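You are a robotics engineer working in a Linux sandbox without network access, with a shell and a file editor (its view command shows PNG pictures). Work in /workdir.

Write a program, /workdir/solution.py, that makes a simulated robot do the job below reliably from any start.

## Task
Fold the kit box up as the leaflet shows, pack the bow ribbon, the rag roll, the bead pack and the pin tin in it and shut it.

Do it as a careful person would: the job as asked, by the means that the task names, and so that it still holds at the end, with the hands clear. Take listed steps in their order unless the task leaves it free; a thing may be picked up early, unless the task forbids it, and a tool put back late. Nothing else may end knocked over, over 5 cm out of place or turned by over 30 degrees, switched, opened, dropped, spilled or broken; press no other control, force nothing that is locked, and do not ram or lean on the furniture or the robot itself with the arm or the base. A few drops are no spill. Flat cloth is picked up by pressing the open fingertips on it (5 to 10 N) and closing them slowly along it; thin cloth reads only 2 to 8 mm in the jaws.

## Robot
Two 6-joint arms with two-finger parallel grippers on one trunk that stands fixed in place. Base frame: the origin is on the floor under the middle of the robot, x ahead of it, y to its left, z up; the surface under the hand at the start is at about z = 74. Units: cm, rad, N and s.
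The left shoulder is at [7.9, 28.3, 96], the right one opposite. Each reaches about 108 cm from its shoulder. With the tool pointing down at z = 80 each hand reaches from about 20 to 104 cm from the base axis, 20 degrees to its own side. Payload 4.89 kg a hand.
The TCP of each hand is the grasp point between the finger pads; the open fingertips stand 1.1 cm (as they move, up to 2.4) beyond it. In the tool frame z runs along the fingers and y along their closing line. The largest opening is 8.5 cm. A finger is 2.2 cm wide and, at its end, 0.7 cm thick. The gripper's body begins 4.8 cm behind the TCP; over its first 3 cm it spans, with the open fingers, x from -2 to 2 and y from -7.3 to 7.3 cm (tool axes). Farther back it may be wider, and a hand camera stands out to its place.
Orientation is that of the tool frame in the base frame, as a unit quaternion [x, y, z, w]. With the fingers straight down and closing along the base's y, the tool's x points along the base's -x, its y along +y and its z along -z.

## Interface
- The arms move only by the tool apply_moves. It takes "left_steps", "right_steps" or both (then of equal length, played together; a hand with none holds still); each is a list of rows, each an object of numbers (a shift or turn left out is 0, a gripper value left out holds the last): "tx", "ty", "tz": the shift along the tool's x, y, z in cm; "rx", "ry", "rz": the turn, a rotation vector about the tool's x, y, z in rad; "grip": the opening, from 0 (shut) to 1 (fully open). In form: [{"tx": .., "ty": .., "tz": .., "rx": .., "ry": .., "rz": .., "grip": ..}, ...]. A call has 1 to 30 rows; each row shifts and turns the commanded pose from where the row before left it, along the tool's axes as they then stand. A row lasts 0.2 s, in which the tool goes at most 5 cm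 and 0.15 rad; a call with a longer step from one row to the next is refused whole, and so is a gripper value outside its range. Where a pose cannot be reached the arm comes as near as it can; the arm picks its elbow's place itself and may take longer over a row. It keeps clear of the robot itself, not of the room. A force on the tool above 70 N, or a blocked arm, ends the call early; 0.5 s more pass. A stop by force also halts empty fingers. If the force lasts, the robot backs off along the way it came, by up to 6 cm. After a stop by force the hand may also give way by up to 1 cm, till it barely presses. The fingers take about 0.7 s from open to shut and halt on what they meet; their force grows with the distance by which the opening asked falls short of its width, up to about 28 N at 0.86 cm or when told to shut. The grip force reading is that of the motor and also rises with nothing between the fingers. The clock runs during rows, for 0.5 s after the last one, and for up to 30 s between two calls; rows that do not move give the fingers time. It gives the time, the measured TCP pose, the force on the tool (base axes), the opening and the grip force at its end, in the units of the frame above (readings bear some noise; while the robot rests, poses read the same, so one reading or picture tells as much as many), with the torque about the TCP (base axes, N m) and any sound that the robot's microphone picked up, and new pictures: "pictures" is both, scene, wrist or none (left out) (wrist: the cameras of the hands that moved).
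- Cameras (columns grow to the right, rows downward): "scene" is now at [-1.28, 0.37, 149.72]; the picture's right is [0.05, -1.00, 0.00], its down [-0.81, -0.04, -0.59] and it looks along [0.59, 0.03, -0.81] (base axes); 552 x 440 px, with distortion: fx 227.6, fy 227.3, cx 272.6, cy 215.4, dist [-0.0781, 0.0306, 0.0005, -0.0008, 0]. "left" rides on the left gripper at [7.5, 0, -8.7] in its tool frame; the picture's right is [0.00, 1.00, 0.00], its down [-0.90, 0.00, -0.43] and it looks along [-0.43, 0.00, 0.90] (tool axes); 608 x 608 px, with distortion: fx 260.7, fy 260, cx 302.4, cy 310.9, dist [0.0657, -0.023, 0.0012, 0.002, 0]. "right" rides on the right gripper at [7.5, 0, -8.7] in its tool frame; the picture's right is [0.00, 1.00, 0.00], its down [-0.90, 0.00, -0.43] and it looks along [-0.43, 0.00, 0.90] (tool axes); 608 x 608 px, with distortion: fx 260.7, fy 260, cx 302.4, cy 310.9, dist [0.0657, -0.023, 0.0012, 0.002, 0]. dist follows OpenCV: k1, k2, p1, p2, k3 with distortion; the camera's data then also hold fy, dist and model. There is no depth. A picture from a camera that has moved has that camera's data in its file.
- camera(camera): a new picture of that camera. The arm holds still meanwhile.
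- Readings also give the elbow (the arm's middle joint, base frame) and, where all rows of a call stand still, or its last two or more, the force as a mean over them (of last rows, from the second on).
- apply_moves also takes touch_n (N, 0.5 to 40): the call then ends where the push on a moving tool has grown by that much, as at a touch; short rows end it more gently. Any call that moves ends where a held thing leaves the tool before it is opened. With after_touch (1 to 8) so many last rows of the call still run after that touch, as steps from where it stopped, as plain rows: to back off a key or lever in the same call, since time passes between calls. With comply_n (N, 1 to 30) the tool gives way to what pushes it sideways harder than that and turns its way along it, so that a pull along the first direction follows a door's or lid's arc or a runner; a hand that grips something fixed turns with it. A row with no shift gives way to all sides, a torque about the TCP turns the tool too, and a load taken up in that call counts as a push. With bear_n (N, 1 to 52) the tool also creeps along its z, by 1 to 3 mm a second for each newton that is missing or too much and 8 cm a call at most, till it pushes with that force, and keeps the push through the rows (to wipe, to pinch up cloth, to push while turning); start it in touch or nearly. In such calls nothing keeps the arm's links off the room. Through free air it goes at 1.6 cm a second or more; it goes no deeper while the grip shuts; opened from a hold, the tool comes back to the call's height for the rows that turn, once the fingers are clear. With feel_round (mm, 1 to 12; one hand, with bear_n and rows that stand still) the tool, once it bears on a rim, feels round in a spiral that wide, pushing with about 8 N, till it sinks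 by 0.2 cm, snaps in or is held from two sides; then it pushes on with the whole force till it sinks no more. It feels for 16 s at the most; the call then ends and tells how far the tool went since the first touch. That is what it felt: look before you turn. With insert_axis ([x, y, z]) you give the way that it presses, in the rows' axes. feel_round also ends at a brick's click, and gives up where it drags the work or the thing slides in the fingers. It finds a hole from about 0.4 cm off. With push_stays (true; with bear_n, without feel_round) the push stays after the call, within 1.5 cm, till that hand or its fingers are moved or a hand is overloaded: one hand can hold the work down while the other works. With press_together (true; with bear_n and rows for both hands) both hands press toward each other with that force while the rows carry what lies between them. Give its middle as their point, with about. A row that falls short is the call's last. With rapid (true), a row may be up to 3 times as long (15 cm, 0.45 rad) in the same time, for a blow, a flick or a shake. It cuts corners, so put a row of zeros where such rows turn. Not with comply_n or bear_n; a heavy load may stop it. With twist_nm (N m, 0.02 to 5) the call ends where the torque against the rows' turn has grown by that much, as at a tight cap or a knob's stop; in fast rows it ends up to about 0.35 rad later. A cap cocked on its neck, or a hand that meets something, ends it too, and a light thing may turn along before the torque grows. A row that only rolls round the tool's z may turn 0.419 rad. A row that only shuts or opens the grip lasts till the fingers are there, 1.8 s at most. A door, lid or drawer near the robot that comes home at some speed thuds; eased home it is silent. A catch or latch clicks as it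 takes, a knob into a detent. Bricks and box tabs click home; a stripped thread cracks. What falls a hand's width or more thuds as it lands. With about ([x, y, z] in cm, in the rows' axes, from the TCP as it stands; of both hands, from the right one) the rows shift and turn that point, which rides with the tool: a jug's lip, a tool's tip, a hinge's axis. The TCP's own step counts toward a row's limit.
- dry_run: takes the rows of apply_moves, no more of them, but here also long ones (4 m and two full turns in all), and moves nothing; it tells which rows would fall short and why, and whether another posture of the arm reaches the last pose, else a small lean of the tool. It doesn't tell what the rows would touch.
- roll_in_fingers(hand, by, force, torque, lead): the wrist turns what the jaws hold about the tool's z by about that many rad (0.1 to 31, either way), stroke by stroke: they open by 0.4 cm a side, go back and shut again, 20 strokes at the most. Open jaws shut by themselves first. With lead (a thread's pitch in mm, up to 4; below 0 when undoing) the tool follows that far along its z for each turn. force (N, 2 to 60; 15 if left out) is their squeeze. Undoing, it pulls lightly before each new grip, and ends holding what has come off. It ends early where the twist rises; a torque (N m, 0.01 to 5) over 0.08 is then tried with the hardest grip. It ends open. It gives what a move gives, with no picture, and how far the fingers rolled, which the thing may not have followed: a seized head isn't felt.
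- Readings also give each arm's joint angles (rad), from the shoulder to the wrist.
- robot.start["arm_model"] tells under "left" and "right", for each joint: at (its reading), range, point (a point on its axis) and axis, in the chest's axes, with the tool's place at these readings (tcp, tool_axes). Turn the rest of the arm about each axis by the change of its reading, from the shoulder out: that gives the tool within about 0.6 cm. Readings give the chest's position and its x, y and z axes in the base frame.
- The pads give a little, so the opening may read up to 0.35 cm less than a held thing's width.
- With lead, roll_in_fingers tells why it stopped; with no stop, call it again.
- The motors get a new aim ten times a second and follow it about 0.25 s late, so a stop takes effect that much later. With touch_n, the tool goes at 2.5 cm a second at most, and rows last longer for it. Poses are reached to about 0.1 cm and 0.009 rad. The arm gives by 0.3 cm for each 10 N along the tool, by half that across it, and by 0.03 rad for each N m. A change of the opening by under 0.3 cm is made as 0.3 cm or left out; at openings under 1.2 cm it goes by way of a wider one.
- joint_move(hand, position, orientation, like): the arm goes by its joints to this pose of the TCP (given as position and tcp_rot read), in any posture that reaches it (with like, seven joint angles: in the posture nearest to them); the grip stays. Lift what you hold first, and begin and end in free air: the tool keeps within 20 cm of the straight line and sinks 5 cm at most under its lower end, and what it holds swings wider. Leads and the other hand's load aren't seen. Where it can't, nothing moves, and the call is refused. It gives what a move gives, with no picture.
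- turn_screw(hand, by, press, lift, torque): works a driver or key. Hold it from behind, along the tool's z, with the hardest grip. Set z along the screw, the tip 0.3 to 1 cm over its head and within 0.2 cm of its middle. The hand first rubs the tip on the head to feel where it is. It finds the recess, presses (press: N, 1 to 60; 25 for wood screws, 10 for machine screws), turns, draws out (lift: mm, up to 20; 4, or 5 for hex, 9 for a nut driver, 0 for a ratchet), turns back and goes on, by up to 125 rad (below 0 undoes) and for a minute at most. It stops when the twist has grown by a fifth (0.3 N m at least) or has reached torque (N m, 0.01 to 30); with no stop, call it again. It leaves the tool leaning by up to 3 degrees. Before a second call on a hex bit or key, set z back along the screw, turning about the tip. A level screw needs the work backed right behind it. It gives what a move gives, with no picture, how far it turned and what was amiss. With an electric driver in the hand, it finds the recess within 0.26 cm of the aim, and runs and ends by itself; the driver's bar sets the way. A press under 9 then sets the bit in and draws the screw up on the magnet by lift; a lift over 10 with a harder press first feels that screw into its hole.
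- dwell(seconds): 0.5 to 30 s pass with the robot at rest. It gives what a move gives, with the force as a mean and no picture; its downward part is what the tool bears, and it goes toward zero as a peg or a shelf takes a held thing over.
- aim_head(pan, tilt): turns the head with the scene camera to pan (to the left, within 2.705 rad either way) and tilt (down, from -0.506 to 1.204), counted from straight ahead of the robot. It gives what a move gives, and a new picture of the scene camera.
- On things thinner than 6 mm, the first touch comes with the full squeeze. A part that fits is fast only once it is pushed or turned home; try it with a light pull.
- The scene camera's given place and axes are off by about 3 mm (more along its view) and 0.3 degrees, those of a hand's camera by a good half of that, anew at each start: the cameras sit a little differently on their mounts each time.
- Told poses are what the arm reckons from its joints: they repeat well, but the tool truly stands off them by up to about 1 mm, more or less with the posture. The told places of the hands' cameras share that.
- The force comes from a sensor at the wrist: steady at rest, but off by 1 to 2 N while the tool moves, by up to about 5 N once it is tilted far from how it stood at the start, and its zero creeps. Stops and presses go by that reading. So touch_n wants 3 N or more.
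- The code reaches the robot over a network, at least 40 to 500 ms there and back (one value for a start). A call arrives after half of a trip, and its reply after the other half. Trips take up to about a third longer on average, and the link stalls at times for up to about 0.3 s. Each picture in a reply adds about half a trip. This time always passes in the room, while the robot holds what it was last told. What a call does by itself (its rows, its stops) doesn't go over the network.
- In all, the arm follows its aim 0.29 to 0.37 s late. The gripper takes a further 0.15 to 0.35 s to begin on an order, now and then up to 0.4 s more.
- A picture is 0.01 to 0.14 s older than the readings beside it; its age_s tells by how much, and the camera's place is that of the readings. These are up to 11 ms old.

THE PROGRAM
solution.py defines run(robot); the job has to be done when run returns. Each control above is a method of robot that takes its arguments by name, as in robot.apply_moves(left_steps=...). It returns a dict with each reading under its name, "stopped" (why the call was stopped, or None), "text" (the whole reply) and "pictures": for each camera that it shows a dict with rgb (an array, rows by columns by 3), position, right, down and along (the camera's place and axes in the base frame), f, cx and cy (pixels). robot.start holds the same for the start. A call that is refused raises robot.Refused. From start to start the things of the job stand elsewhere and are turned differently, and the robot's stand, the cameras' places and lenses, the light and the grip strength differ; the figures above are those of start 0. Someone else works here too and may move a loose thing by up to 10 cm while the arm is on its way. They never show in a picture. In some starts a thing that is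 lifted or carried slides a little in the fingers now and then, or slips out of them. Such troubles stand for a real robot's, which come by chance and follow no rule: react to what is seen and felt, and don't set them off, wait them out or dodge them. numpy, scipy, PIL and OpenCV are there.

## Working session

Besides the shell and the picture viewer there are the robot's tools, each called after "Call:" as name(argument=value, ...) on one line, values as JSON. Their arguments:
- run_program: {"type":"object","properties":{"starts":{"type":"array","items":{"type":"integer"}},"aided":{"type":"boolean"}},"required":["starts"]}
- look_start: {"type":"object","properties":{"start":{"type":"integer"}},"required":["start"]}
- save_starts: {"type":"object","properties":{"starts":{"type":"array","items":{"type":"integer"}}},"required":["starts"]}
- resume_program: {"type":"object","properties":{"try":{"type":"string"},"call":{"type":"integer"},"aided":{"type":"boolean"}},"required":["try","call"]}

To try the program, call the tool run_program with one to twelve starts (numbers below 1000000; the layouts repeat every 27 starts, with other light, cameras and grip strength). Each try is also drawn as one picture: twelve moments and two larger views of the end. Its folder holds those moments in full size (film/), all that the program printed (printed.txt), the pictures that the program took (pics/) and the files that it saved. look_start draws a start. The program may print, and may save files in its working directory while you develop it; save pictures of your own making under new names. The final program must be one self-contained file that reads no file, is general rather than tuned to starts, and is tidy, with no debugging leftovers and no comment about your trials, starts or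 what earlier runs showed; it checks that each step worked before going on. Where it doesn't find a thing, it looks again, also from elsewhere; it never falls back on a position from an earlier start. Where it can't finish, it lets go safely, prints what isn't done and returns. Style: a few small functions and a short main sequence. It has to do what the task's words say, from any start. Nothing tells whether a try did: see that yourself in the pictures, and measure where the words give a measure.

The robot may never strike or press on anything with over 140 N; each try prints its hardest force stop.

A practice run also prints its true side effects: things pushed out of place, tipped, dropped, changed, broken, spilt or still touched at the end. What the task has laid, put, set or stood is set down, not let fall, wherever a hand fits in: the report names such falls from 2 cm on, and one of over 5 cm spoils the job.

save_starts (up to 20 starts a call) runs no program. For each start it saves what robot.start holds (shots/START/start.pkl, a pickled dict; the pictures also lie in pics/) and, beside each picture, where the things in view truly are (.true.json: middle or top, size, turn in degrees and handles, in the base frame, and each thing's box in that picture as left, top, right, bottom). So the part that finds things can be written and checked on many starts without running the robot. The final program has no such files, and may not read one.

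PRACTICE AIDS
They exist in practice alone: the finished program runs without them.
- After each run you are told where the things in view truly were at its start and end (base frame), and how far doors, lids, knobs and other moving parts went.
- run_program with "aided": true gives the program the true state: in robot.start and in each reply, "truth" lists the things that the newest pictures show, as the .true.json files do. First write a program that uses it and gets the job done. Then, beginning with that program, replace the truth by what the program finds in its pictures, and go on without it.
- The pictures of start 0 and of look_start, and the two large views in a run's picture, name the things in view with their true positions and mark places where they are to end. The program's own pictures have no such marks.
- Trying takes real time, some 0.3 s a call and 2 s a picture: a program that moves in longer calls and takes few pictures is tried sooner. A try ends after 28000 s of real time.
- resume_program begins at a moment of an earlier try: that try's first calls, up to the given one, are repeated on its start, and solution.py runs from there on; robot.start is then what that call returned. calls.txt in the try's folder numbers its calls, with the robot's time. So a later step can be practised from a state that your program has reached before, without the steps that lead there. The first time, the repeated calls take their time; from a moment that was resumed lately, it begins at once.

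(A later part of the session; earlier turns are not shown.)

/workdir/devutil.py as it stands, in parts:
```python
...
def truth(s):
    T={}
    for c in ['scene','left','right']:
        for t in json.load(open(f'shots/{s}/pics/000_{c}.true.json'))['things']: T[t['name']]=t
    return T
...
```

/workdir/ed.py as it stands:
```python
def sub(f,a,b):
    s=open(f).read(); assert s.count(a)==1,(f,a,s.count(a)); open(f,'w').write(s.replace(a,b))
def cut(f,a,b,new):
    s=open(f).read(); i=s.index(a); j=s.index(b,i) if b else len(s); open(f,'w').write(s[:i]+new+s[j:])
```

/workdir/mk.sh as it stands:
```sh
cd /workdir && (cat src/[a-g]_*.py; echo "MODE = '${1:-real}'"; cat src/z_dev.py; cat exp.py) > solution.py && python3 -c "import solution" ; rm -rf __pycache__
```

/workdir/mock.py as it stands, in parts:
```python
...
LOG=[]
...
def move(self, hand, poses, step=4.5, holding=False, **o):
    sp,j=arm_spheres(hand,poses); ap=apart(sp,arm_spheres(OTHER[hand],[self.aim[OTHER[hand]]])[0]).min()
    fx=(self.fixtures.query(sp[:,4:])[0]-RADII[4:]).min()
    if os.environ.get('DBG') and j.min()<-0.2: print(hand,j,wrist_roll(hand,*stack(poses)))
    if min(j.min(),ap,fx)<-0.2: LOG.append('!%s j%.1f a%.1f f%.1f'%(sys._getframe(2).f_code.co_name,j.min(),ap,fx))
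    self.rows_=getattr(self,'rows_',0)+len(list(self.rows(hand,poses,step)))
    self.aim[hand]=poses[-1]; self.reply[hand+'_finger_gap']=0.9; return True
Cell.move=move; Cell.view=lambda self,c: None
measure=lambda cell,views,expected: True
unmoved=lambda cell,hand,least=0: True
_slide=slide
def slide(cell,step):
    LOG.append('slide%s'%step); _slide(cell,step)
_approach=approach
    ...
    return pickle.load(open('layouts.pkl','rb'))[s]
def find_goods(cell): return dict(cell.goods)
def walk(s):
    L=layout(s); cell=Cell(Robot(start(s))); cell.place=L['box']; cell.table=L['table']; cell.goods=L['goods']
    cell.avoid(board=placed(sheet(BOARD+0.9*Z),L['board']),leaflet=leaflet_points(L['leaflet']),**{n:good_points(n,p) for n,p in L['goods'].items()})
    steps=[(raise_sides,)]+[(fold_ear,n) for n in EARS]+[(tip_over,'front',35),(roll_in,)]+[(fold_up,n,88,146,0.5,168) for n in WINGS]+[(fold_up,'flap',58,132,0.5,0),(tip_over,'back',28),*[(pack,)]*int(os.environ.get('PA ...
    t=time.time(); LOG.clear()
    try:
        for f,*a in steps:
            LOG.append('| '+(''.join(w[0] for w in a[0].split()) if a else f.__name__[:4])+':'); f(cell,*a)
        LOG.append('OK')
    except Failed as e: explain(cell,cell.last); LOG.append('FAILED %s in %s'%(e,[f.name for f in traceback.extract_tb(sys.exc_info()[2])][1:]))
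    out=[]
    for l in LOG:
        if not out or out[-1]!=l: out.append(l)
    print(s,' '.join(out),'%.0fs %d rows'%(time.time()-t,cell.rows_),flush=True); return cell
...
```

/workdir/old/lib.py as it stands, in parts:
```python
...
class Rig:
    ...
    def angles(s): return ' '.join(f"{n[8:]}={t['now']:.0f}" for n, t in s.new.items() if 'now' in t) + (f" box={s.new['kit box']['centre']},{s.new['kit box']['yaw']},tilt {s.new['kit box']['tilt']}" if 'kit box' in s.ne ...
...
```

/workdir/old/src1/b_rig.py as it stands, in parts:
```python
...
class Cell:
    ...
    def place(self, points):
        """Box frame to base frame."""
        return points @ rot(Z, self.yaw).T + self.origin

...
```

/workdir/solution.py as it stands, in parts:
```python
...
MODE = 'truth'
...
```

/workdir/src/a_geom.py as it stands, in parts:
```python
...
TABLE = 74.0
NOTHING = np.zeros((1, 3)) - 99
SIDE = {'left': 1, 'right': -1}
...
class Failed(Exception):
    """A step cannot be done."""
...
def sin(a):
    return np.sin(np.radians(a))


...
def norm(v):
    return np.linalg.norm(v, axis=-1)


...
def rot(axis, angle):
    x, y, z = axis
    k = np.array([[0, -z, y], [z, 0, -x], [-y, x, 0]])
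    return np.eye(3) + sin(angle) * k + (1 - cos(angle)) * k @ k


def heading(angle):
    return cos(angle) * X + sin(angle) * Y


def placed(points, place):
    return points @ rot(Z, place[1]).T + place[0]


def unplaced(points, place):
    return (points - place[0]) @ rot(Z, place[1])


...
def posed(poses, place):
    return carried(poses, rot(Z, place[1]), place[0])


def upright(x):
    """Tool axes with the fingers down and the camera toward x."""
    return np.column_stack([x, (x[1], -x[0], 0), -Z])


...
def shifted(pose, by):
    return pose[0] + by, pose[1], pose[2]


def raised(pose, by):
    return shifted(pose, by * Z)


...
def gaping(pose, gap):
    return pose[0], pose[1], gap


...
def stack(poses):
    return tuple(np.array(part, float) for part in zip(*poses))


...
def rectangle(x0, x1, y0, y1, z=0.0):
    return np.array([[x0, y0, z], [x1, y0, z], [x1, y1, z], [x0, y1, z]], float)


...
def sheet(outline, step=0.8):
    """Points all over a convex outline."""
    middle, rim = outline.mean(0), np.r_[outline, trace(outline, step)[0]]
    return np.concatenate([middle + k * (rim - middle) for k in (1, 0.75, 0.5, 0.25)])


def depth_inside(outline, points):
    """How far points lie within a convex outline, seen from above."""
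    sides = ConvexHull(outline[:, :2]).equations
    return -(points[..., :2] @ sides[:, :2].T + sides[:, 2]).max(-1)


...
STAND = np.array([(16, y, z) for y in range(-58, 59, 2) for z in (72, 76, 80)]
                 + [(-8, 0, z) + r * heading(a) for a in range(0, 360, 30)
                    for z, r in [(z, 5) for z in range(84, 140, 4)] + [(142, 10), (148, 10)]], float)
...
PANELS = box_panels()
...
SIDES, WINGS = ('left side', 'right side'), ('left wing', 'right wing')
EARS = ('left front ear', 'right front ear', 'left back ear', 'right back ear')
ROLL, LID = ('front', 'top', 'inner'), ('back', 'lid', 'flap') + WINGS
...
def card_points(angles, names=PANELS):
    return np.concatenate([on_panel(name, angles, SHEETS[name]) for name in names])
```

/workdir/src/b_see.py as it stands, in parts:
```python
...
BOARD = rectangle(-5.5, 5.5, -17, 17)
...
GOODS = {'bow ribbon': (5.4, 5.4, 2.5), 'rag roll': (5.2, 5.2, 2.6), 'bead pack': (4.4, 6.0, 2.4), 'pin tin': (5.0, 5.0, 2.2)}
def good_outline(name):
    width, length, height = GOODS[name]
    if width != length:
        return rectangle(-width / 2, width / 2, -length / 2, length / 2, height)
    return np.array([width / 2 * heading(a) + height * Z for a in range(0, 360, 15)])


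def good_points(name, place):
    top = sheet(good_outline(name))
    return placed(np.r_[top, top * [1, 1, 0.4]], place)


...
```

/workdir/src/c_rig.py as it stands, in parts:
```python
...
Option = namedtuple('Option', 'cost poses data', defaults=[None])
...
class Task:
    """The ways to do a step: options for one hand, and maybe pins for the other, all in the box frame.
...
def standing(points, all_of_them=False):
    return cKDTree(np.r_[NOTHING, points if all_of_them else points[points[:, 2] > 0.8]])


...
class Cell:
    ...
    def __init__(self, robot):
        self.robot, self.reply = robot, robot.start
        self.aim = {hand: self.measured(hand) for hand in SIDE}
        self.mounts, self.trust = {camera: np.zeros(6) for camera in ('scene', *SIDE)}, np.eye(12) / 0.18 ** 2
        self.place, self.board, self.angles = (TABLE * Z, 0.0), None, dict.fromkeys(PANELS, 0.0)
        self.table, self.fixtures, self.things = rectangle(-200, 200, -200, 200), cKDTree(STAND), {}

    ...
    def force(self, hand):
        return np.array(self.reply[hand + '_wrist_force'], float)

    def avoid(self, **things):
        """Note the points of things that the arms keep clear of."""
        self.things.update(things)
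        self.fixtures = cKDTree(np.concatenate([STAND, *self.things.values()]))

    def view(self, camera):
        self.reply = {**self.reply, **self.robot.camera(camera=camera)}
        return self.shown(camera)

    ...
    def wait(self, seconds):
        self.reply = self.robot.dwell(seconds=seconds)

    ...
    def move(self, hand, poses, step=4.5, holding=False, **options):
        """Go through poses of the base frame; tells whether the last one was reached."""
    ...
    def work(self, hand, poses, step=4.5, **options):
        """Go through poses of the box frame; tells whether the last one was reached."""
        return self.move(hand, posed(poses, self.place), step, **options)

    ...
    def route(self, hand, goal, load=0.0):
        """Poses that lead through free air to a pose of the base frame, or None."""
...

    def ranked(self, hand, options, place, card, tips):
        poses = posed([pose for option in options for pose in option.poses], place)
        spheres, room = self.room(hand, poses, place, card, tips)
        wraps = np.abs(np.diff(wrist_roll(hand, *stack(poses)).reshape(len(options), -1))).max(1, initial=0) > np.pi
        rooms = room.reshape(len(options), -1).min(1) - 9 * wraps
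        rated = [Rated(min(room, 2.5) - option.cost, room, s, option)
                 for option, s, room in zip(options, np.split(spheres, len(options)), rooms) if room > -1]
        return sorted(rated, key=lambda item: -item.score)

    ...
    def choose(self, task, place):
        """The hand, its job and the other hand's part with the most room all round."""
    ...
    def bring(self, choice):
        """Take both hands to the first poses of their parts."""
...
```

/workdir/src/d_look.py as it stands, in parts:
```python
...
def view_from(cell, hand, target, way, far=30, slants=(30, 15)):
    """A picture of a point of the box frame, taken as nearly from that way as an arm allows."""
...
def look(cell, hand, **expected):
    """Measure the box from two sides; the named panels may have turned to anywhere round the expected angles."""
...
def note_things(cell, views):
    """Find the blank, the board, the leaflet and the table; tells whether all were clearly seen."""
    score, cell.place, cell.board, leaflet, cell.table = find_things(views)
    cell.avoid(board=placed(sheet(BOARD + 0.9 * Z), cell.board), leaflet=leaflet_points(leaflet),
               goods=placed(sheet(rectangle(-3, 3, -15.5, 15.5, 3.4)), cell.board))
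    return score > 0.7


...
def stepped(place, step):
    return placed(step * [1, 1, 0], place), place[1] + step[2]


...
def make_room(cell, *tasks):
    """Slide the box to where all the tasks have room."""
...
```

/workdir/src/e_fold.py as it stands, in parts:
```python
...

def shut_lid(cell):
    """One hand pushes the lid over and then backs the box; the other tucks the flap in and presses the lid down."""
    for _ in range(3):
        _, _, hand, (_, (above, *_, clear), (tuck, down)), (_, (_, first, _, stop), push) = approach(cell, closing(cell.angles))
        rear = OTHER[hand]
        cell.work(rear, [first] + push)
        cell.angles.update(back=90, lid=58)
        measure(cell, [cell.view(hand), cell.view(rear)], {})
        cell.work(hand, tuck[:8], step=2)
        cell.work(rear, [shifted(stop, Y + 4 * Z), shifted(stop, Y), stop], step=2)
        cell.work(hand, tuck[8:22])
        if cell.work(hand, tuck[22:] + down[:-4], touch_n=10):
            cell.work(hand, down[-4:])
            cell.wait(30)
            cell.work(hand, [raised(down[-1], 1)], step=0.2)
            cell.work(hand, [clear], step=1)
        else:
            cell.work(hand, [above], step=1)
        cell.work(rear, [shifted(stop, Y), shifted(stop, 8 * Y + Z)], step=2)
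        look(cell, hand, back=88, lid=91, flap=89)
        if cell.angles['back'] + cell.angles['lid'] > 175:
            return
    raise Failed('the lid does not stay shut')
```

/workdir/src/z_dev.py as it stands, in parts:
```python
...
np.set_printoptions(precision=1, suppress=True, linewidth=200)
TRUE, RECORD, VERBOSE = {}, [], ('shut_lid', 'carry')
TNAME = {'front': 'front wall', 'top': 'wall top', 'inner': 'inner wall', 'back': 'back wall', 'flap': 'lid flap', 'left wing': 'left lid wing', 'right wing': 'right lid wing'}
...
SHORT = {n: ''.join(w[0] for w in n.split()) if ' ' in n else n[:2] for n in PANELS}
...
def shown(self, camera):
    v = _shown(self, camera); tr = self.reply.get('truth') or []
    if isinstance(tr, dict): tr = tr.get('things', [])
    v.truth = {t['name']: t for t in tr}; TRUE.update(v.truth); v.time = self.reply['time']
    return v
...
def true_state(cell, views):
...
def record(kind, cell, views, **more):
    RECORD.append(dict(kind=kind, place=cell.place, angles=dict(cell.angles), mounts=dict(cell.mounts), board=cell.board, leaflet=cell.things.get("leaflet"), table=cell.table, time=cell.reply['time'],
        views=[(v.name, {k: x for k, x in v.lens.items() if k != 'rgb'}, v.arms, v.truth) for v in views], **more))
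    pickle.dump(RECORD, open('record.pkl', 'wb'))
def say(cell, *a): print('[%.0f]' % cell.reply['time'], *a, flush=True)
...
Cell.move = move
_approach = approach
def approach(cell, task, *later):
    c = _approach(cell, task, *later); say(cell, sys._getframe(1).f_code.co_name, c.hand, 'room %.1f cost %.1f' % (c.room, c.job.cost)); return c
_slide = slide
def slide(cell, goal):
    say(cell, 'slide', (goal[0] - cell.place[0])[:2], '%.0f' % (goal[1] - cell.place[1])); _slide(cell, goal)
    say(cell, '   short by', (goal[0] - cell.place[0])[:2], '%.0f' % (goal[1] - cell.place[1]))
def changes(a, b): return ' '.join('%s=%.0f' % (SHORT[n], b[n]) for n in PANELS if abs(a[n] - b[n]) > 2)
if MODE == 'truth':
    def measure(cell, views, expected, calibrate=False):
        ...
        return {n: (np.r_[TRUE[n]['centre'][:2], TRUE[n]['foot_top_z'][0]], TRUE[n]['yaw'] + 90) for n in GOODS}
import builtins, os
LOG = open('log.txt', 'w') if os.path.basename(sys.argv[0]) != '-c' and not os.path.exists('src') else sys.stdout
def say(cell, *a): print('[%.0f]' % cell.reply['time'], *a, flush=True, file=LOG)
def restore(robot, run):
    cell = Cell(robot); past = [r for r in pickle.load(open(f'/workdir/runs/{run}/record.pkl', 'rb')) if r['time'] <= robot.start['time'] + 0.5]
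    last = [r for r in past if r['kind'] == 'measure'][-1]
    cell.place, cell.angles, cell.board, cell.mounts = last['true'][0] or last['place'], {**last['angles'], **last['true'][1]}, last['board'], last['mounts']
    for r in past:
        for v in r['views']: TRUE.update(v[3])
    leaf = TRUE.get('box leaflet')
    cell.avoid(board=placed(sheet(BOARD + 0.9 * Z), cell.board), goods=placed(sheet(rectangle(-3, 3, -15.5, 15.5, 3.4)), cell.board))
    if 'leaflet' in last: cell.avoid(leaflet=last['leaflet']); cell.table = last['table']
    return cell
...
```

```bash
cd /workdir && cat > src/f_pack.py <<'EOF'


# ---------------------------------------------------------------- packing

SLOTS = [np.array([x, y, 0.3]) for y in (3, -3.5) for x in (3.6, -3.6)]
SPARE_SLOTS = [np.array([x, y, 0.3]) for y in (4.8, 0, -3.8) for x in (5, 0, -5)]


def packed(cell, name):
    """Whether a good was seen in the box, clear of where the flap and the wings go in."""
    if name not in cell.goods:
        return False
    outline = unplaced(placed(good_outline(name), cell.goods[name]), cell.place)
    return depth_inside(rectangle(-9.1, 9.1, -7.3, 8.9), outline).min() > 0


def avoid_goods(cell, but=None):
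    cell.avoid(goods=np.concatenate([NOTHING] + [good_points(name, place) for name, place in cell.goods.items() if name != but]))


def note_goods(cell, view, near):
    """Note the goods that a picture shows round a point, on the board, in the box or on the table."""
    for name, (score, (point, yaw)) in find_goods(view, near, cell.table).items():
        if score > (0.55 if name == 'rag roll' else 0.65):
            boxed = depth_inside(PANELS['base'].outline, unplaced(point, cell.place)) > 0
            under = 0.3 if boxed else 0.9 if depth_inside(BOARD, unplaced(point, cell.board)) > -4 else 0
            cell.goods[name] = point + under * Z, yaw
    avoid_goods(cell)


def seek(cell, hand, names, *first):
    """Look for goods from above: at the given points, the board, the box and all round them."""
    middle = (cell.board[0] + cell.place[0]) / 2
    around = [middle + far * heading(way) for far in (20, 40) for way in range(0, 360, 60)]
    for spot in [*first, cell.board[0], cell.place[0], middle] + [spot for spot in around if depth_inside(cell.table, spot) > 0]:
        if all(name in cell.goods for name in names):
            return
        try:
            note_goods(cell, view_from(cell, hand, unplaced(spot, cell.place) + 3 * Z, 0, 32, (8, 25, 40)), spot)
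        except Failed:
            continue
    lost = [name for name in names if name not in cell.goods]
    if lost:
        raise Failed(f'the {lost[0]} is not to be seen')


def grasps(cell, name, place, turns, play):
    """Options for the jaws round a good at a place of the box frame, clear of the other goods."""
    others = [unplaced(placed(good_outline(other), at), cell.place) for other, at in cell.goods.items() if other != name]
    for turn, lean in itertools.product(turns, (0, 20, -20, 35, -35)):
        width, R = GOODS[name][1 - turn // 90 % 2], upright(heading(place[1] + turn)) @ rot(Y, lean)
        pose = place[0] + (1.6 + abs(sin(lean))) * Z + 1.2 * R[:, 2], R, width + play
        jaws = placed(sheet(rectangle(-1.4, 1.4, -pose[2] / 2 - 0.9, pose[2] / 2 + 0.9)), (pose[0], place[1] + turn))
        if all(depth_inside(outline, jaws).max() < 0 for outline in others):
            yield Option(abs(lean) / 40, [raised(pose, 7.8), pose], (lean, width))


def takes(cell, name):
    point, yaw = cell.goods[name]
    turns = range(0, 360, 90 if name == 'bead pack' else 30)
    return list(grasps(cell, name, (unplaced(point, cell.place), yaw - cell.place[1]), turns, 2))


def puts(cell, name):
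    """Options at the good's own slot in the box, or at any other that is free."""
    own, others = SLOTS[list(GOODS).index(name)], [unplaced(at[0], cell.place) for other, at in cell.goods.items() if other != name]
    slots = [(0, own)] + [(1, slot) for slot in SLOTS if slot is not own] + [(1.5, slot) for slot in SPARE_SLOTS]
    return [option._replace(cost=option.cost + cost) for cost, slot in slots if all(norm((slot - at)[:2]) > 6 for at in others)
            for option in grasps(cell, name, (slot, 90 * (GOODS[name][0] == GOODS[name][1])), (0, 90, 180, 270), 0.9)]


def putting(cell, name):
    """The task of setting a good into the box, for the hands and grasps that can also take it."""
    card, options = standing(card_points(cell.angles)), takes(cell, name)
    able = {hand: {rated.option.data for rated in cell.ranked(hand, options, cell.place, card, ()) if rated.room > 0.3} for hand in SIDE}
    hands = [hand for hand in SIDE if len(able[hand]) >= max(map(len, able.values())) / 2]
    common = set.intersection(*(able[hand] for hand in hands)) or able[hands[0]]
    return Task(cell.angles, [put for put in puts(cell, name) if put.data in common and put.cost < 1], hands=hands)


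def carry(cell, name):
    """Take a good, if it still lies there, and set it down in the box; gives the hand and where the good should be."""
    avoid_goods(cell, but=name)
    pairs = itertools.product(takes(cell, name), puts(cell, name))
    jobs = [Option(take.cost + put.cost, take.poses + put.poses, take.data[1]) for take, put in pairs if take.data == put.data]
    choice = cell.choose(Task(cell.angles, sorted(jobs, key=lambda job: job.cost)[:1500]), cell.place)
    cell.bring(choice)
    hand, (_, poses, width), (point, yaw) = choice.hand, choice.job, cell.goods.pop(name)
    note_goods(cell, cell.view(hand), point)
    now, turn = cell.goods.get(name, (NOTHING[0], 0))
    if norm(now - point) > 1.3 or abs(sin(turn - yaw)) > 0.15:
        return hand, point
    avoid_goods(cell, but=name)
    del cell.goods[name]
    over, take, above, put = posed(poses, cell.place)
    over, take = shifted(over, now - point), shifted(take, now - point)
    if cell.move(hand, [over, take], touch_n=8):
        over, take, above, put = (gaping(pose, width - 1.5) for pose in (over, take, above, put))
        cell.move(hand, [take] * 6)
        if abs(cell.reply[hand + '_finger_gap'] - width) < 0.6 and cell.move(hand, [over], step=2.5, holding=True):
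            path = cell.route(hand, above, load=2.5)
            if path and cell.move(hand, path, holding=True):
                point, take = put[0], put
            cell.move(hand, [raised(take, -0.2)] if cell.aim[hand][0][2] > take[0][2] + 7 else [cell.aim[hand]], touch_n=5, holding=True)
    free = gaping(cell.aim[hand], width + 0.9)
    cell.move(hand, [free] * 5 + [raised(free, max(0, TABLE + 9 - free[0][2]))], step=2.5)
    note_goods(cell, cell.view(hand), point)
    return hand, point


def pack(cell):
    """Carry the goods into the box, till one look shows all of them there."""
    hand, spots = 'left', ()
    for _ in range(3):
        cell.goods.clear()
        seek(cell, hand, GOODS, *spots)
        loose = [name for name in GOODS if not packed(cell, name)]
        if not loose:
            cell.goods.clear()
            return avoid_goods(cell)
        make_room(cell, *(putting(cell, name) for name in loose))
        for name in [name for name in loose for _ in range(5)]:
            if not packed(cell, name):
                hand, spot = carry(cell, name)
                seek(cell, hand, [name], spot)
        look(cell, hand)
        spots = cell.place[0],
    raise Failed('the goods do not stay in the box')
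EOF
python3 - <<'EOF'
from ed import *
f='src/c_rig.py'
sub(f,"self.table, self.fixtures, self.things = rectangle(-200, 200, -200, 200), cKDTree(STAND), {}","self.table, self.fixtures, self.things, self.goods = rectangle(-200, 200, -200, 200), cKDTree(STAND), {}, {}")
sub(f,"""    def ranked(self, hand, options, place, card, tips):
""","""    def ranked(self, hand, options, place, card, tips):
        if not options:
            return []
""")
f='src/e_fold.py'
cut(f,"        if cell.work(hand, tuck[22:] + down[:-4], touch_n=10):","        if cell.angles['back'] + cell.angles['lid'] > 175",'''        tucked = cell.work(hand, tuck[22:] + down[:-4], touch_n=10)
        if tucked:
            cell.work(hand, down[-4:])
        cell.work(rear, [shifted(stop, Y), shifted(stop, 8 * Y + Z)], step=2)
        if tucked:
            cell.wait(30)
            cell.work(hand, [raised(down[-1], 1)], step=0.2)
            cell.work(hand, [clear], step=1)
            look(cell, hand, back=88, lid=91, flap=89)
        else:
            back_out(cell, hand, [above] + tuck + down)
            look(cell, hand, back=50, lid=40, flap=72)
''')
sub(f,"def shut_lid(cell):",'''def back_out(cell, hand, path):
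    """Go back along a path from where the hand was stopped."""
    at = norm(stack(posed(path, cell.place))[0] - cell.aim[hand][0]).argmin()
    cell.work(hand, path[at::-1], step=2)


def shut_lid(cell):''')
f='mock.py'
sub(f,"def find_goods(cell): return dict(cell.goods)\n",'''def note_goods(cell,view,near):
    for n,p in cell.true_goods.items():
        if norm((p[0]-near)[:2])<24: cell.goods[n]=p
    avoid_goods(cell)
''')
sub(f,"cell.goods=L['goods']","cell.true_goods=dict(L['goods']); cell.board=L['board']")
sub(f,"**{n:good_points(n,p) for n,p in L['goods'].items()})","goods=placed(sheet(rectangle(-3, 3, -15.5, 15.5, 3.4)), cell.board))")
sub(f,"self.aim[hand]=poses[-1]; self.reply[hand+'_finger_gap']=0.9; return True","""self.aim[hand]=poses[-1]; self.reply[hand+'_finger_gap']=0.9
    f=sys._getframe(1)
    if f.f_code.co_name=='carry':
        v=f.f_locals; self.reply[hand+'_finger_gap']=v['width']
        if o.get('touch_n')==5: self.true_goods[v['name']]=(poses[-1][0]-1.2*poses[-1][1][:,2])*[1,1,0]+74.3*Z,self.place[1]; LOG.append('%s%.1f/%.1f'%(hand[0],v['choice'].room,v['choice'].job.cost))
    return True""")
sub(f,"    t=time.time(); LOG.clear()\n","""    if os.environ.get('ONLY'):
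        steps=steps[-3:]; cell.angles.update({**dict.fromkeys(SIDES+EARS+ROLL+WINGS,90.),'flap':71,'back':33})
    t=time.time(); LOG.clear()
""")
EOF
(ONLY=1 timeout 550 python3 mock.py 0 2 4 6 8 10 12 14 16 18 20 22 24 26 > o1.txt 2>&1 &  ONLY=1 timeout 550 python3 mock.py 1 3 5 7 9 11 13 15 17 19 21 23 25 > o2.txt 2>&1 ; wait); cat o1.txt o2.txt | cut -c1-260
```

```text
0 | pack: l1.8/0.0 l1.7/0.0 | rais: r2.5 | shut: l2.3 OK 6s 683 rows
2 | pack: r2.2/0.0 r1.8/0.0 r2.0/0.0 r1.7/0.0 | rais: r2.5 | shut: l2.3 OK 4s 753 rows
4 | pack: r1.9/0.0 r1.8/0.0 r1.7/0.0 | rais: r2.5 | shut: slide[ 0. -6.  6.] l1.7 OK 7s 778 rows
6 | pack: r2.1/0.0 r1.8/0.0 r1.7/0.0 | rais: r2.5 | shut: slide[ 4. -4.  6.] l1.8 OK 6s 846 rows
8 | pack: r2.2/0.0 r1.8/0.0 r1.7/0.0 | rais: r2.5 | shut: l1.9 OK 5s 702 rows
10 | pack: l1.9/0.0 l1.8/0.0 l1.9/0.0 l1.7/0.0 | rais: r2.5 | shut: l2.3 OK 6s 736 rows
12 | pack: l2.0/0.0 l1.8/0.0 l2.0/0.0 l1.7/0.0 | rais: l2.5 | shut: l1.9 OK 6s 679 rows
14 | pack: l1.9/0.0 l1.8/0.0 l1.7/0.0 | rais: r2.5 | shut: l1.9 OK 6s 672 rows
16 | pack: r2.3/1.0 r1.8/0.0 r1.9/1.0 l1.8/2.0 | rais: r2.5 | shut: slide[-2.  0.  0.] l1.7 OK 6s 888 rows
18 | pack: r2.0/0.0 r1.8/0.0 r1.7/0.0 r1.8/1.0 | rais: r2.5 | shut: slide[  4. -14.  12.] l1.5 OK 13s 917 rows
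20 | pack: r2.3/1.0 r1.8/0.0 r2.2/1.0 r1.7/0.0 | rais: r2.5 | shut: slide[ -2. -12. -12.] l1.9 OK 11s 969 rows
22 | pack: l2.1/0.0 l1.9/0.0 l2.0/0.0 l1.7/0.0 | rais: r2.5 | shut: l1.9 OK 4s 733 rows
24 | pack: r1.9/0.0 r1.8/0.0 r2.0/0.0 r1.7/0.0 | rais: r2.5 | shut: slide[-2. -6. -6.] l1.5 OK 8s 874 rows
26 | pack: r2.3/1.0 r1.8/0.0 r2.2/1.0 r1.7/0.0 | rais: r2.5 | shut: slide[ -4.  -4. -12.] l1.9 OK 6s 887 rows
1 | pack: r1.9/0.0 r1.8/0.0 r1.7/0.0 | rais: r2.5 | shut: slide[ 2. -4.  6.] l1.9 OK 6s 804 rows
3 | pack: r1.9/0.0 r1.8/0.0 r1.7/0.0 | rais: r2.5 | shut: l2.3 OK 4s 685 rows
5 | pack: r2.4/1.0 r1.8/0.0 r2.2/1.0 r1.7/0.0 | rais: r2.5 | shut: slide[-4. -2.  0.] l1.6 OK 6s 861 rows
7 | pack: r2.4/1.0 r1.8/0.0 r2.2/1.0 r1.7/0.0 | rais: r2.4 | shut: slide[-4. -8.  0.] l1.8 OK 8s 929 rows
9 | pack: r2.3/1.0 r1.8/0.0 r2.0/1.0 r1.8/2.0 | rais: r2.5 | shut: slide[-4. -2. -6.] l1.5 OK 5s 856 rows
11 | pack: r1.8/0.0 r2.2/1.0 r1.7/0.0 | rais: r2.5 | shut: slide[-2. -2.  0.] l1.8 OK 5s 878 rows
13 | pack: l1.9/0.0 l2.0/0.0 l1.7/0.0 | rais: r2.5 | shut: slide[ 0. -2. -6.] l2.0 OK 5s 780 rows
15 | pack: r2.1/0.0 r1.8/0.0 r1.9/0.0 l1.3/0.0 | rais: r2.5 | shut: l2.3 OK 4s 727 rows
17 | pack: r2.1/1.0 r1.8/0.0 r1.7/0.0 | rais: r2.5 | shut: l1.9 OK 4s 644 rows
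19 | pack: r2.2/1.0 r1.8/0.0 r1.7/0.0 | rais: r2.5 | shut: slide[ 2. -2.  6.] l1.5 OK 5s 704 rows
21 | pack: r2.0/0.0 r1.8/0.0 r1.9/0.0 r1.7/0.0 | rais: r2.5 | shut: slide[ -2. -10.   0.] l1.5 OK 10s 840 rows
23 | pack: r1.9/0.0 r1.8/0.0 r2.0/0.0 r1.7/0.0 | rais: r2.5 | shut: slide[10. -8. 12.] l1.9 OK 12s 871 rows
25 | pack: r2.3/1.0 r1.8/0.0 r2.0/1.0 r1.5/2.0 | rais: r2.5 | shut: slide[ 2. -4.  6.] l1.9 OK 6s 922 rows
```

```bash
cd /workdir && python3 - <<'EOF'
from ed import *
f='src/f_pack.py'
cut(f,'def carry(','def pack(','''def carrying(cell, name):
    pairs = itertools.product(takes(cell, name), puts(cell, name))
    jobs = [Option(take.cost + put.cost, take.poses + put.poses, take.data[1]) for take, put in pairs if take.data == put.data]
    return Task(cell.angles, sorted(jobs, key=lambda job: job.cost)[:1500])


def transfer(cell, hand, take, path, put, width):
    """Grip a good, carry it along a path, and lower it till it touches, wherever that path has ended."""
    def holding():
        return abs(cell.reply[hand + '_finger_gap'] - width) < 0.6
    cell.move(hand, [gaping(take, width - 1.5)] * 6)
    if holding():
        cell.move(hand, [gaping(pose, width - 1.5) for pose in path + [raised(put, 2.5)] * 2], step=2.5, holding=True)
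    if holding():
        cell.move(hand, [raised(cell.aim[hand], put[0][2] - 0.2 - cell.aim[hand][0][2])], touch_n=5, holding=True)


def carry(cell, name):
    """Set a good into the box, if a last look shows it where it was; gives the hand and where the good should now be."""
    avoid_goods(cell, but=name)
    choice = cell.choose(carrying(cell, name), cell.place)
    cell.bring(choice)
    hand, (_, poses, width), (point, yaw) = choice.hand, choice.job, cell.goods.pop(name)
    over, take, above, put = posed(poses, cell.place)
    path = cell.route(hand, above, load=2.5)
    note_goods(cell, cell.view(hand), point)
    now, turn = cell.goods.get(name, (NOTHING[0], 0))
    if path and norm(now - point) < 1.3 and abs(sin(turn - yaw)) < 0.15:
        del cell.goods[name]
        take = shifted(take, now - point)
        if cell.move(hand, [shifted(over, now - point), take], touch_n=8):
            transfer(cell, hand, take, [over] + path, put, width)
        free = gaping(cell.aim[hand], width + 0.9)
        cell.move(hand, [free] * 5 + [raised(free, max(0, TABLE + 9 - free[0][2]))], step=2.5)
        point = free[0]
        note_goods(cell, cell.view(hand), point)
    return hand, point


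''')
sub(f,"unplaced(spot, cell.place) + 3 * Z, 0, 32","unplaced(spot, cell.place) * [1, 1, 0] + 3 * Z, 0, 32")
f='mock.py'
cut(f,"    if f.f_code.co_name=='carry':","    return True","""    if f.f_code.co_name=='transfer':
        v=f.f_back.f_locals; self.reply[hand+'_finger_gap']=v['width']
        if o.get('touch_n')==5: self.true_goods[v['name']]=(poses[-1][0]-1.2*poses[-1][1][:,2])*[1,1,0]+74.3*Z,self.place[1]; LOG.append('%s%.1f/%.1f'%(hand[0],v['choice'].room,v['choice'].job.cost))
""")
f='src/z_dev.py'
sub(f,"VERBOSE = {}, [], ('shut_lid', 'carry')","VERBOSE = {}, [], ('shut_lid',)")
cut(f,"_approach = approach","def changes",'''_approach = approach
def approach(cell, task):
    c = _approach(cell, task); say(cell, sys._getframe(1).f_code.co_name, c.hand, 'room %.1f cost %.1f' % (c.room, c.job.cost)); return c
_slide = slide
def slide(cell, step):
    say(cell, 'slide', step); goal = stepped(cell.place, step); _slide(cell, step)
    say(cell, '   short by', (goal[0] - cell.place[0])[:2], '%.0f' % (goal[1] - cell.place[1]))
''')
cut(f,"if MODE == 'truth':","import builtins",'''_measure, _fit, _unmoved, _note_goods, _transfer, SCORES = measure, fit, unmoved, note_goods, transfer, []
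def fit(*a):
    out = _fit(*a); SCORES.append(out[0]); return out
def measure(cell, views, expected):
    before, old = cell.place, {**cell.angles, **{n: -99 for n in expected}}; SCORES.clear()
    place, angles, known = true_state(cell, views)
    record('measure', cell, views, expected=expected, true=(place, known), trust=cell.trust)
    ok = _measure(cell, views, expected); err = ''
    if place:
        d = np.r_[unplaced(cell.place[0], place)[:2], cell.place[1] - place[1]]
        err = ' '.join('%s:%.0f/%.0f' % (SHORT[n], cell.angles[n], a) for n, a in known.items() if abs(cell.angles[n] - a) > 3.5) + (' OFF %s' % d if norm(d * [1, 1, 0.4]) > 0.3 else '')
    say(cell, '      ', changes(old, cell.angles) if ok else 'NO FIT', 'moved %.1f %.1f %.1f' % (*unplaced(cell.place[0], before)[:2], cell.place[1] - before[1]), 's', *['%.2f' % s for s in SCORES], '|| ' + err if err else '')
    return ok
def unmoved(cell, hand, least=0.5):
    ok = _unmoved(cell, hand, least); views = [cell.shown(hand)]; place, angles, known = true_state(cell, views)
    record('glance', cell, views, true=(place, known))
    if not ok: say(cell, '   glance says moved', place and (place[0] - cell.place[0])[:2])
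    return ok
def note_goods(cell, view, near):
    old = dict(cell.goods); _note_goods(cell, view, near); record('goods', cell, [view], near=near, goods=dict(cell.goods)); out = []
    for n, p in cell.goods.items():
        t = view.truth.get(n)
        if old.get(n) is not p: out.append(n.split()[-1][:3] + ('*' if packed(cell, n) else '') + (' err %s' % (p[0] - t['centre'])[:2] if t and norm((p[0] - t['centre'])[:2]) > 0.6 else '') + (' jump %.1f' % norm(old[n][0] - p[0]) if n in old and norm(old[n][0] - p[0]) > 1.3 else ''))
    say(cell, '   goods', sys._getframe(1).f_code.co_name, ', '.join(out))
def transfer(cell, hand, take, path, put, width):
    _transfer(cell, hand, take, path, put, width); say(cell, 'transfer', hand, width, 'gap %.1f' % cell.reply[hand + '_finger_gap'], 'high %.1f' % (cell.aim[hand][0] - put[0])[2], cell.force(hand))
_stand_clear = stand_clear
def stand_clear(cell):
    import traceback
    say(cell, 'END', changes(dict.fromkeys(PANELS, 0), cell.angles), 'cpu %.0f' % time.process_time()); _stand_clear(cell)
''')
sub(f,"cell.place, cell.angles, cell.board, cell.mounts = last['true'][0] or last['place'], {**last['angles'], **last['true'][1]}, last['board'], last['mounts']","cell.place, cell.angles, cell.board, cell.mounts = last['true'][0] or last['place'], {**last['angles'], **last['true'][1]}, last['board'], last['mounts']; cell.trust = last.get('trust', cell.trust)")
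EOF
sh mk.sh real && timeout 500 python3 mock.py 18 | cut -c1-600
```

```text
18 | rais: r2.0 r1.4 | lfe: r1.1 | rfe: slide[-6. -6. -6.] r2.2 | lbe: r2.3 | rbe: r2.5 | f: r2.5 | roll: r2.5 | lw: slide[ 0.  0. -6.] r2.5 | rw: r2.5 | f: r2.5 | b: r2.5 | pack: r2.0/0.0 r1.7/0.0 r1.8/1.0 | rais: r2.5 | shut: slide[10. -6. 24.] l1.9 OK 21s 4801 rows
```

Call:
run_program(starts=[30,31,33,34,36,43,45,46,47,48,49,52], aided=true)

```text
start 30: the program ran to its end; ended at 1668 s after 513 calls; force stops 0; side effects: none; picture: runs/084_start30/film.png
truly, at the start (base frame, cm): kit box middle [75.6, -17.0, 74.1], turned -137.0 degrees; bow ribbon middle [47.7, 0.0, 76.1], turned -53.0 degrees; kit box inside top [75.8, -17.1, 74.3], turned -137.0 degrees; rag roll middle [54.5, 5.1, 76.2], turned -53.0 degrees; bead pack middle [61.1, 10.0, 76.1], turned -53.0 degrees; pin tin middle [67.7, 14.9, 76.0], turned -53.0 degrees; kit box right front ear middle [58.3, -17.1, 74.1], turned to -0.0 degrees (shut 90.0, open 0.0); goods board middle [57.7, 7.5, 74.4], turned -53.0 degrees; kit box right side middle [66.3, -25.7, 74.1], turned to 0.0 degrees (shut 90.0, open 0.0); kit box front wall middle [67.6, -8.3, 74.1], turned to -0.0 degrees (shut 90.0, open 0.0); kit box wall top middle [65.5, -6.1, 74.1], turned to -0.0 degrees (shut 90.0, open 0.0); kit box inner wall middle [63.5, -4.0, 74.1], turned to -0.0 degrees (shut 90.0, open 0.0); kit box right back ear middle [74.3, -34.3, 74.1], turned to 0.0 degrees (shut 90.0, open 0.0); kit box back wall middle [83.7, -25.6, 74.1], turned to -0.0 degrees (shut 90.0, open 0.0); kit box left front ear middle [77.0, 0.4, 74.1], turned to -0.0 degrees (shut 90.0, open 0.0); kit box left side middle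 [85.0, -8.2, 74.1], turned to 0.0 degrees (shut 90.0, open 0.0)
truly, at the end (base frame, cm): kit box middle [69.7, -12.3, 74.1], turned -131.0 degrees; bow ribbon middle [68.9, -16.8, 75.5], turned 93.0 degrees; kit box inside top [69.8, -12.4, 74.3], turned -131.0 degrees; rag roll middle [74.1, -11.7, 75.6], turned -123.0 degrees; bead pack middle [69.4, -7.1, 75.5], turned 140.0 degrees; pin tin middle [67.7, 14.9, 76.0], turned -53.0 degrees
truly, parts that move: kit box right front ear turns from 90 (shut) to 0 (open) degrees: -0 at the start, -25.5 to 157.5 on the way, 89.6 at the end; kit box right side turns from 90 (shut) to 0 (open) degrees: 0 at the start, 0 to 146.7 on the way, 89.2 at the end; kit box front wall turns from 90 (shut) to 0 (open) degrees: -0 at the start, -0.6 to 90.5 on the way, 89.5 at the end; kit box wall top turns from 90 (shut) to 0 (open) degrees: -0 at the start, -0.4 to 92.5 on the way, 89.6 at the end; kit box inner wall turns from 90 (shut) to 0 (open) degrees: -0 at the start, -0 to 109.7 on the way, 89.7 at the end; kit box right back ear turns from 90 (shut) to 0 (open) degrees: 0 at the start, -25.8 to 156.9 on the way, 92.5 at the end; kit box back wall turns from 90 (shut) to 0 (open) degrees: -0 at the start, -1.4 to 90.6 on the way, 35.1 at the end; kit box left front ear turns from 90 (shut) to 0 (open) degrees: -0 at the start, -27.3 to 156.9 on the way, 89.6 at the end
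Stopped because there is no room for the hands. Not done: pack the goods, raise the lid, shut the lid

start 31: the program ran to its end; ended at 1098 s after 324 calls; force stops 1, the hardest at 70 N; side effects: none; picture: runs/084_start31/film.png
truly, at the start (base frame, cm): kit box middle [40.0, -56.5, 74.1], turned 175.0 degrees; bow ribbon middle [67.8, -13.4, 76.1], turned 114.0 degrees; kit box inside top [40.0, -56.6, 74.3], turned 175.0 degrees; rag roll middle [60.0, -16.8, 76.2], turned 114.0 degrees; bead pack middle [52.5, -20.1, 76.1], turned 114.0 degrees; pin tin middle [44.8, -23.4, 76.0], turned 114.0 degrees; kit box left side middle [52.8, -57.6, 74.1], turned to 0.0 degrees (shut 90.0, open 0.0); kit box left front ear middle [53.8, -45.9, 74.1], turned to -0.0 degrees (shut 90.0, open 0.0); kit box front wall middle [41.1, -44.7, 74.1], turned to -0.0 degrees (shut 90.0, open 0.0); goods board middle [56.3, -18.4, 74.4], turned 114.0 degrees; kit box left back ear middle [51.7, -69.3, 74.1], turned to 0.0 degrees (shut 90.0, open 0.0); kit box back wall middle [38.9, -68.2, 74.1], turned to -0.0 degrees (shut 90.0, open 0.0); kit box wall top middle [41.3, -41.7, 74.1], turned to -0.0 degrees (shut 90.0, open 0.0); kit box inner wall middle [41.6, -38.8, 74.1], turned to -0.0 degrees (shut 90.0, open 0.0); kit box right side middle [27.2, -55.3, 74.1], turned to 0.0 degrees (shut 90.0, open 0.0); kit box right front ear middle [28.3, -43.6, 74.1], turned to -0.0 degrees (shut 90.0, open 0.0)
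truly, at the end (base frame, cm): kit box middle [42.3, -76.5, 74.2], turned 168.0 degrees; bow ribbon middle [67.8, -13.4, 76.1], turned 114.0 degrees; kit box inside top [42.3, -76.7, 74.3], turned 168.0 degrees; rag roll middle [60.0, -16.8, 76.2], turned 114.0 degrees; bead pack middle [52.5, -20.1, 76.1], turned 114.0 degrees; pin tin middle [44.8, -23.4, 76.0], turned 114.0 degrees; kit box inner wall middle [45.5, -61.1, 78.5], turned to 7.5 degrees (shut 90.0, open 0.0); kit box wall top middle [45.3, -62.4, 75.9], turned to 41.5 degrees (shut 90.0, open 0.0); kit box left front ear middle [51.6, -69.6, 77.2], turned to 92.8 degrees (shut 90.0, open 0.0); kit box right front ear middle [36.9, -66.5, 76.9], turned to 92.9 degrees (shut 90.0, open 0.0); kit box front wall middle [44.7, -65.0, 74.9], turned to 15.6 degrees (shut 90.0, open 0.0); kit box left side middle [52.6, -78.7, 76.8], turned to 81.3 degrees (shut 90.0, open 0.0); kit box right side middle [32.3, -74.4, 76.8], turned to 87.7 degrees (shut 90.0, open 0.0); kit box left back ear middle [48.0, -86.6, 77.2], turned to 92.5 degrees (shut 90.0, open 0.0); kit box right back ear middle [33.4, -83.6, 76.9], turned to 91.1 degrees (shut 90.0, open 0.0); box leaflet middle [81.4, -57.3, 87.3], turned -85.0 degrees
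truly, parts that move: kit box left side turns from 90 (shut) to 0 (open) degrees: 0 at the start, 0 to 145 on the way, 81.3 at the end; kit box left front ear turns from 90 (shut) to 0 (open) degrees: -0 at the start, -20.6 to 157.1 on the way, 92.8 at the end; kit box front wall turns from 90 (shut) to 0 (open) degrees: -0 at the start, -4.3 to 90.6 on the way, 15.6 at the end; kit box left back ear turns from 90 (shut) to 0 (open) degrees: 0 at the start, -20.9 to 157.1 on the way, 92.5 at the end; kit box back wall turns from 90 (shut) to 0 (open) degrees: -0 at the start, -2.5 to 2.6 on the way, -0 at the end; kit box wall top turns from 90 (shut) to 0 (open) degrees: -0 at the start, -0.5 to 87.3 on the way, 41.5 at the end; kit box inner wall turns from 90 (shut) to 0 (open) degrees: -0 at the start, -0 to 22.7 on the way, 7.5 at the end; kit box right side turns from 90 (shut) to 0 (open) degrees: 0 at the start, 0 to 147.1 on the way, 87.7 at the end
Stopped because the inner wall does not lock. Not done: lock the front wall, raise the left wing, raise the right wing, bend the flap, raise the back wall, pack the goods, raise the lid, shut the lid

start 33: the program ran to its end; ended at 1129 s after 304 calls; force stops 0; side effects: none; picture: runs/084_start33/film.png
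truly, at the start (base frame, cm): kit box middle [43.6, -53.3, 74.1], turned 157.0 degrees; bow ribbon middle [72.8, -27.5, 76.1], turned 77.0 degrees; kit box inside top [43.6, -53.5, 74.3], turned 157.0 degrees; rag roll middle [64.6, -25.6, 76.2], turned 77.0 degrees; bead pack middle [56.6, -23.8, 76.1], turned 77.0 degrees; pin tin middle [48.5, -22.0, 76.0], turned 77.0 degrees; kit box back wall middle [39.1, -64.3, 74.1], turned to -0.0 degrees (shut 90.0, open 0.0); kit box left back ear middle [50.9, -69.1, 74.1], turned to 0.0 degrees (shut 90.0, open 0.0); kit box lid middle [34.7, -74.7, 74.1], turned to 0.0 degrees (shut 90.0, open 0.0); kit box left lid wing middle [45.4, -79.6, 74.1], turned to 0.0 degrees (shut 90.0, open 0.0); kit box left side middle [55.5, -58.3, 74.1], turned to 0.0 degrees (shut 90.0, open 0.0); kit box right back ear middle [27.3, -59.2, 74.1], turned to 0.0 degrees (shut 90.0, open 0.0); kit box right lid wing middle [23.7, -70.4, 74.1], turned to 0.0 degrees (shut 90.0, open 0.0); kit box right side middle [31.8, -48.4, 74.1], turned to 0.0 degrees (shut 90.0, open 0.0); goods board middle [60.7, -24.8, 74.4], turned 77.0 degrees; kit box lid flap middle [30.5, -84.7, 74.1], turned to 0.0 degrees (shut 90.0, open 0.0)
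truly, at the end (base frame, cm): kit box middle [45.6, -66.9, 74.2], turned 170.0 degrees; bow ribbon middle [72.8, -27.5, 76.1], turned 77.0 degrees; kit box inside top [45.6, -67.1, 74.3], turned 170.0 degrees; rag roll middle [64.6, -25.6, 76.2], turned 77.0 degrees; bead pack middle [56.6, -23.8, 76.1], turned 77.0 degrees; pin tin middle [48.5, -22.0, 76.0], turned 77.0 degrees; kit box inner wall middle [48.4, -51.8, 79.3], turned to 6.6 degrees (shut 90.0, open 0.0); kit box left front ear middle [54.9, -59.8, 77.4], turned to 93.2 degrees (shut 90.0, open 0.0); kit box right front ear middle [39.9, -57.0, 77.0], turned to 93.4 degrees (shut 90.0, open 0.0); kit box wall top middle [48.2, -53.0, 76.7], turned to 35.5 degrees (shut 90.0, open 0.0); kit box front wall middle [47.7, -55.5, 75.3], turned to 24.6 degrees (shut 90.0, open 0.0); kit box right side middle [35.5, -65.0, 76.8], turned to 86.3 degrees (shut 90.0, open 0.0); kit box left side middle [56.2, -68.8, 76.8], turned to 76.9 degrees (shut 90.0, open 0.0); kit box left back ear middle [51.8, -76.9, 77.4], turned to 92.3 degrees (shut 90.0, open 0.0); kit box right back ear middle [36.8, -74.0, 77.0], turned to 95.1 degrees (shut 90.0, open 0.0); box leaflet middle [74.4, -59.8, 87.3], turned -92.0 degrees
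truly, parts that move: kit box back wall turns from 90 (shut) to 0 (open) degrees: -0 at the start, -2 to 1.4 on the way, -0.6 at the end; kit box left back ear turns from 90 (shut) to 0 (open) degrees: 0 at the start, -10.3 to 156 on the way, 92.3 at the end; kit box lid turns from 90 (shut) to 0 (open) degrees: 0 at the start, 0 to 0.2 on the way, 0 at the end; kit box left lid wing turns from 90 (shut) to 0 (open) degrees: 0 at the start, 0 to 0.5 on the way, 0.4 at the end; kit box left side turns from 90 (shut) to 0 (open) degrees: 0 at the start, 0 to 140.9 on the way, 76.9 at the end; kit box right back ear turns from 90 (shut) to 0 (open) degrees: 0 at the start, -21.5 to 161.4 on the way, 95.1 at the end; kit box right lid wing turns from 90 (shut) to 0 (open) degrees: 0 at the start, 0 to 0.5 on the way, 0.5 at the end; kit box right side turns from 90 (shut) to 0 (open) degrees: 0 at the start, 0 to 145.2 on the way, 86.3 at the end
Stopped because there is no room for the hands. Not done: lock the front wall, raise the left wing, raise the right wing, bend the flap, raise the back wall, pack the goods, raise the lid, shut the lid

start 34: the program ran to its end; ended at 1774 s after 546 calls; force stops 0; side effects: none; picture: runs/084_start34/film.png
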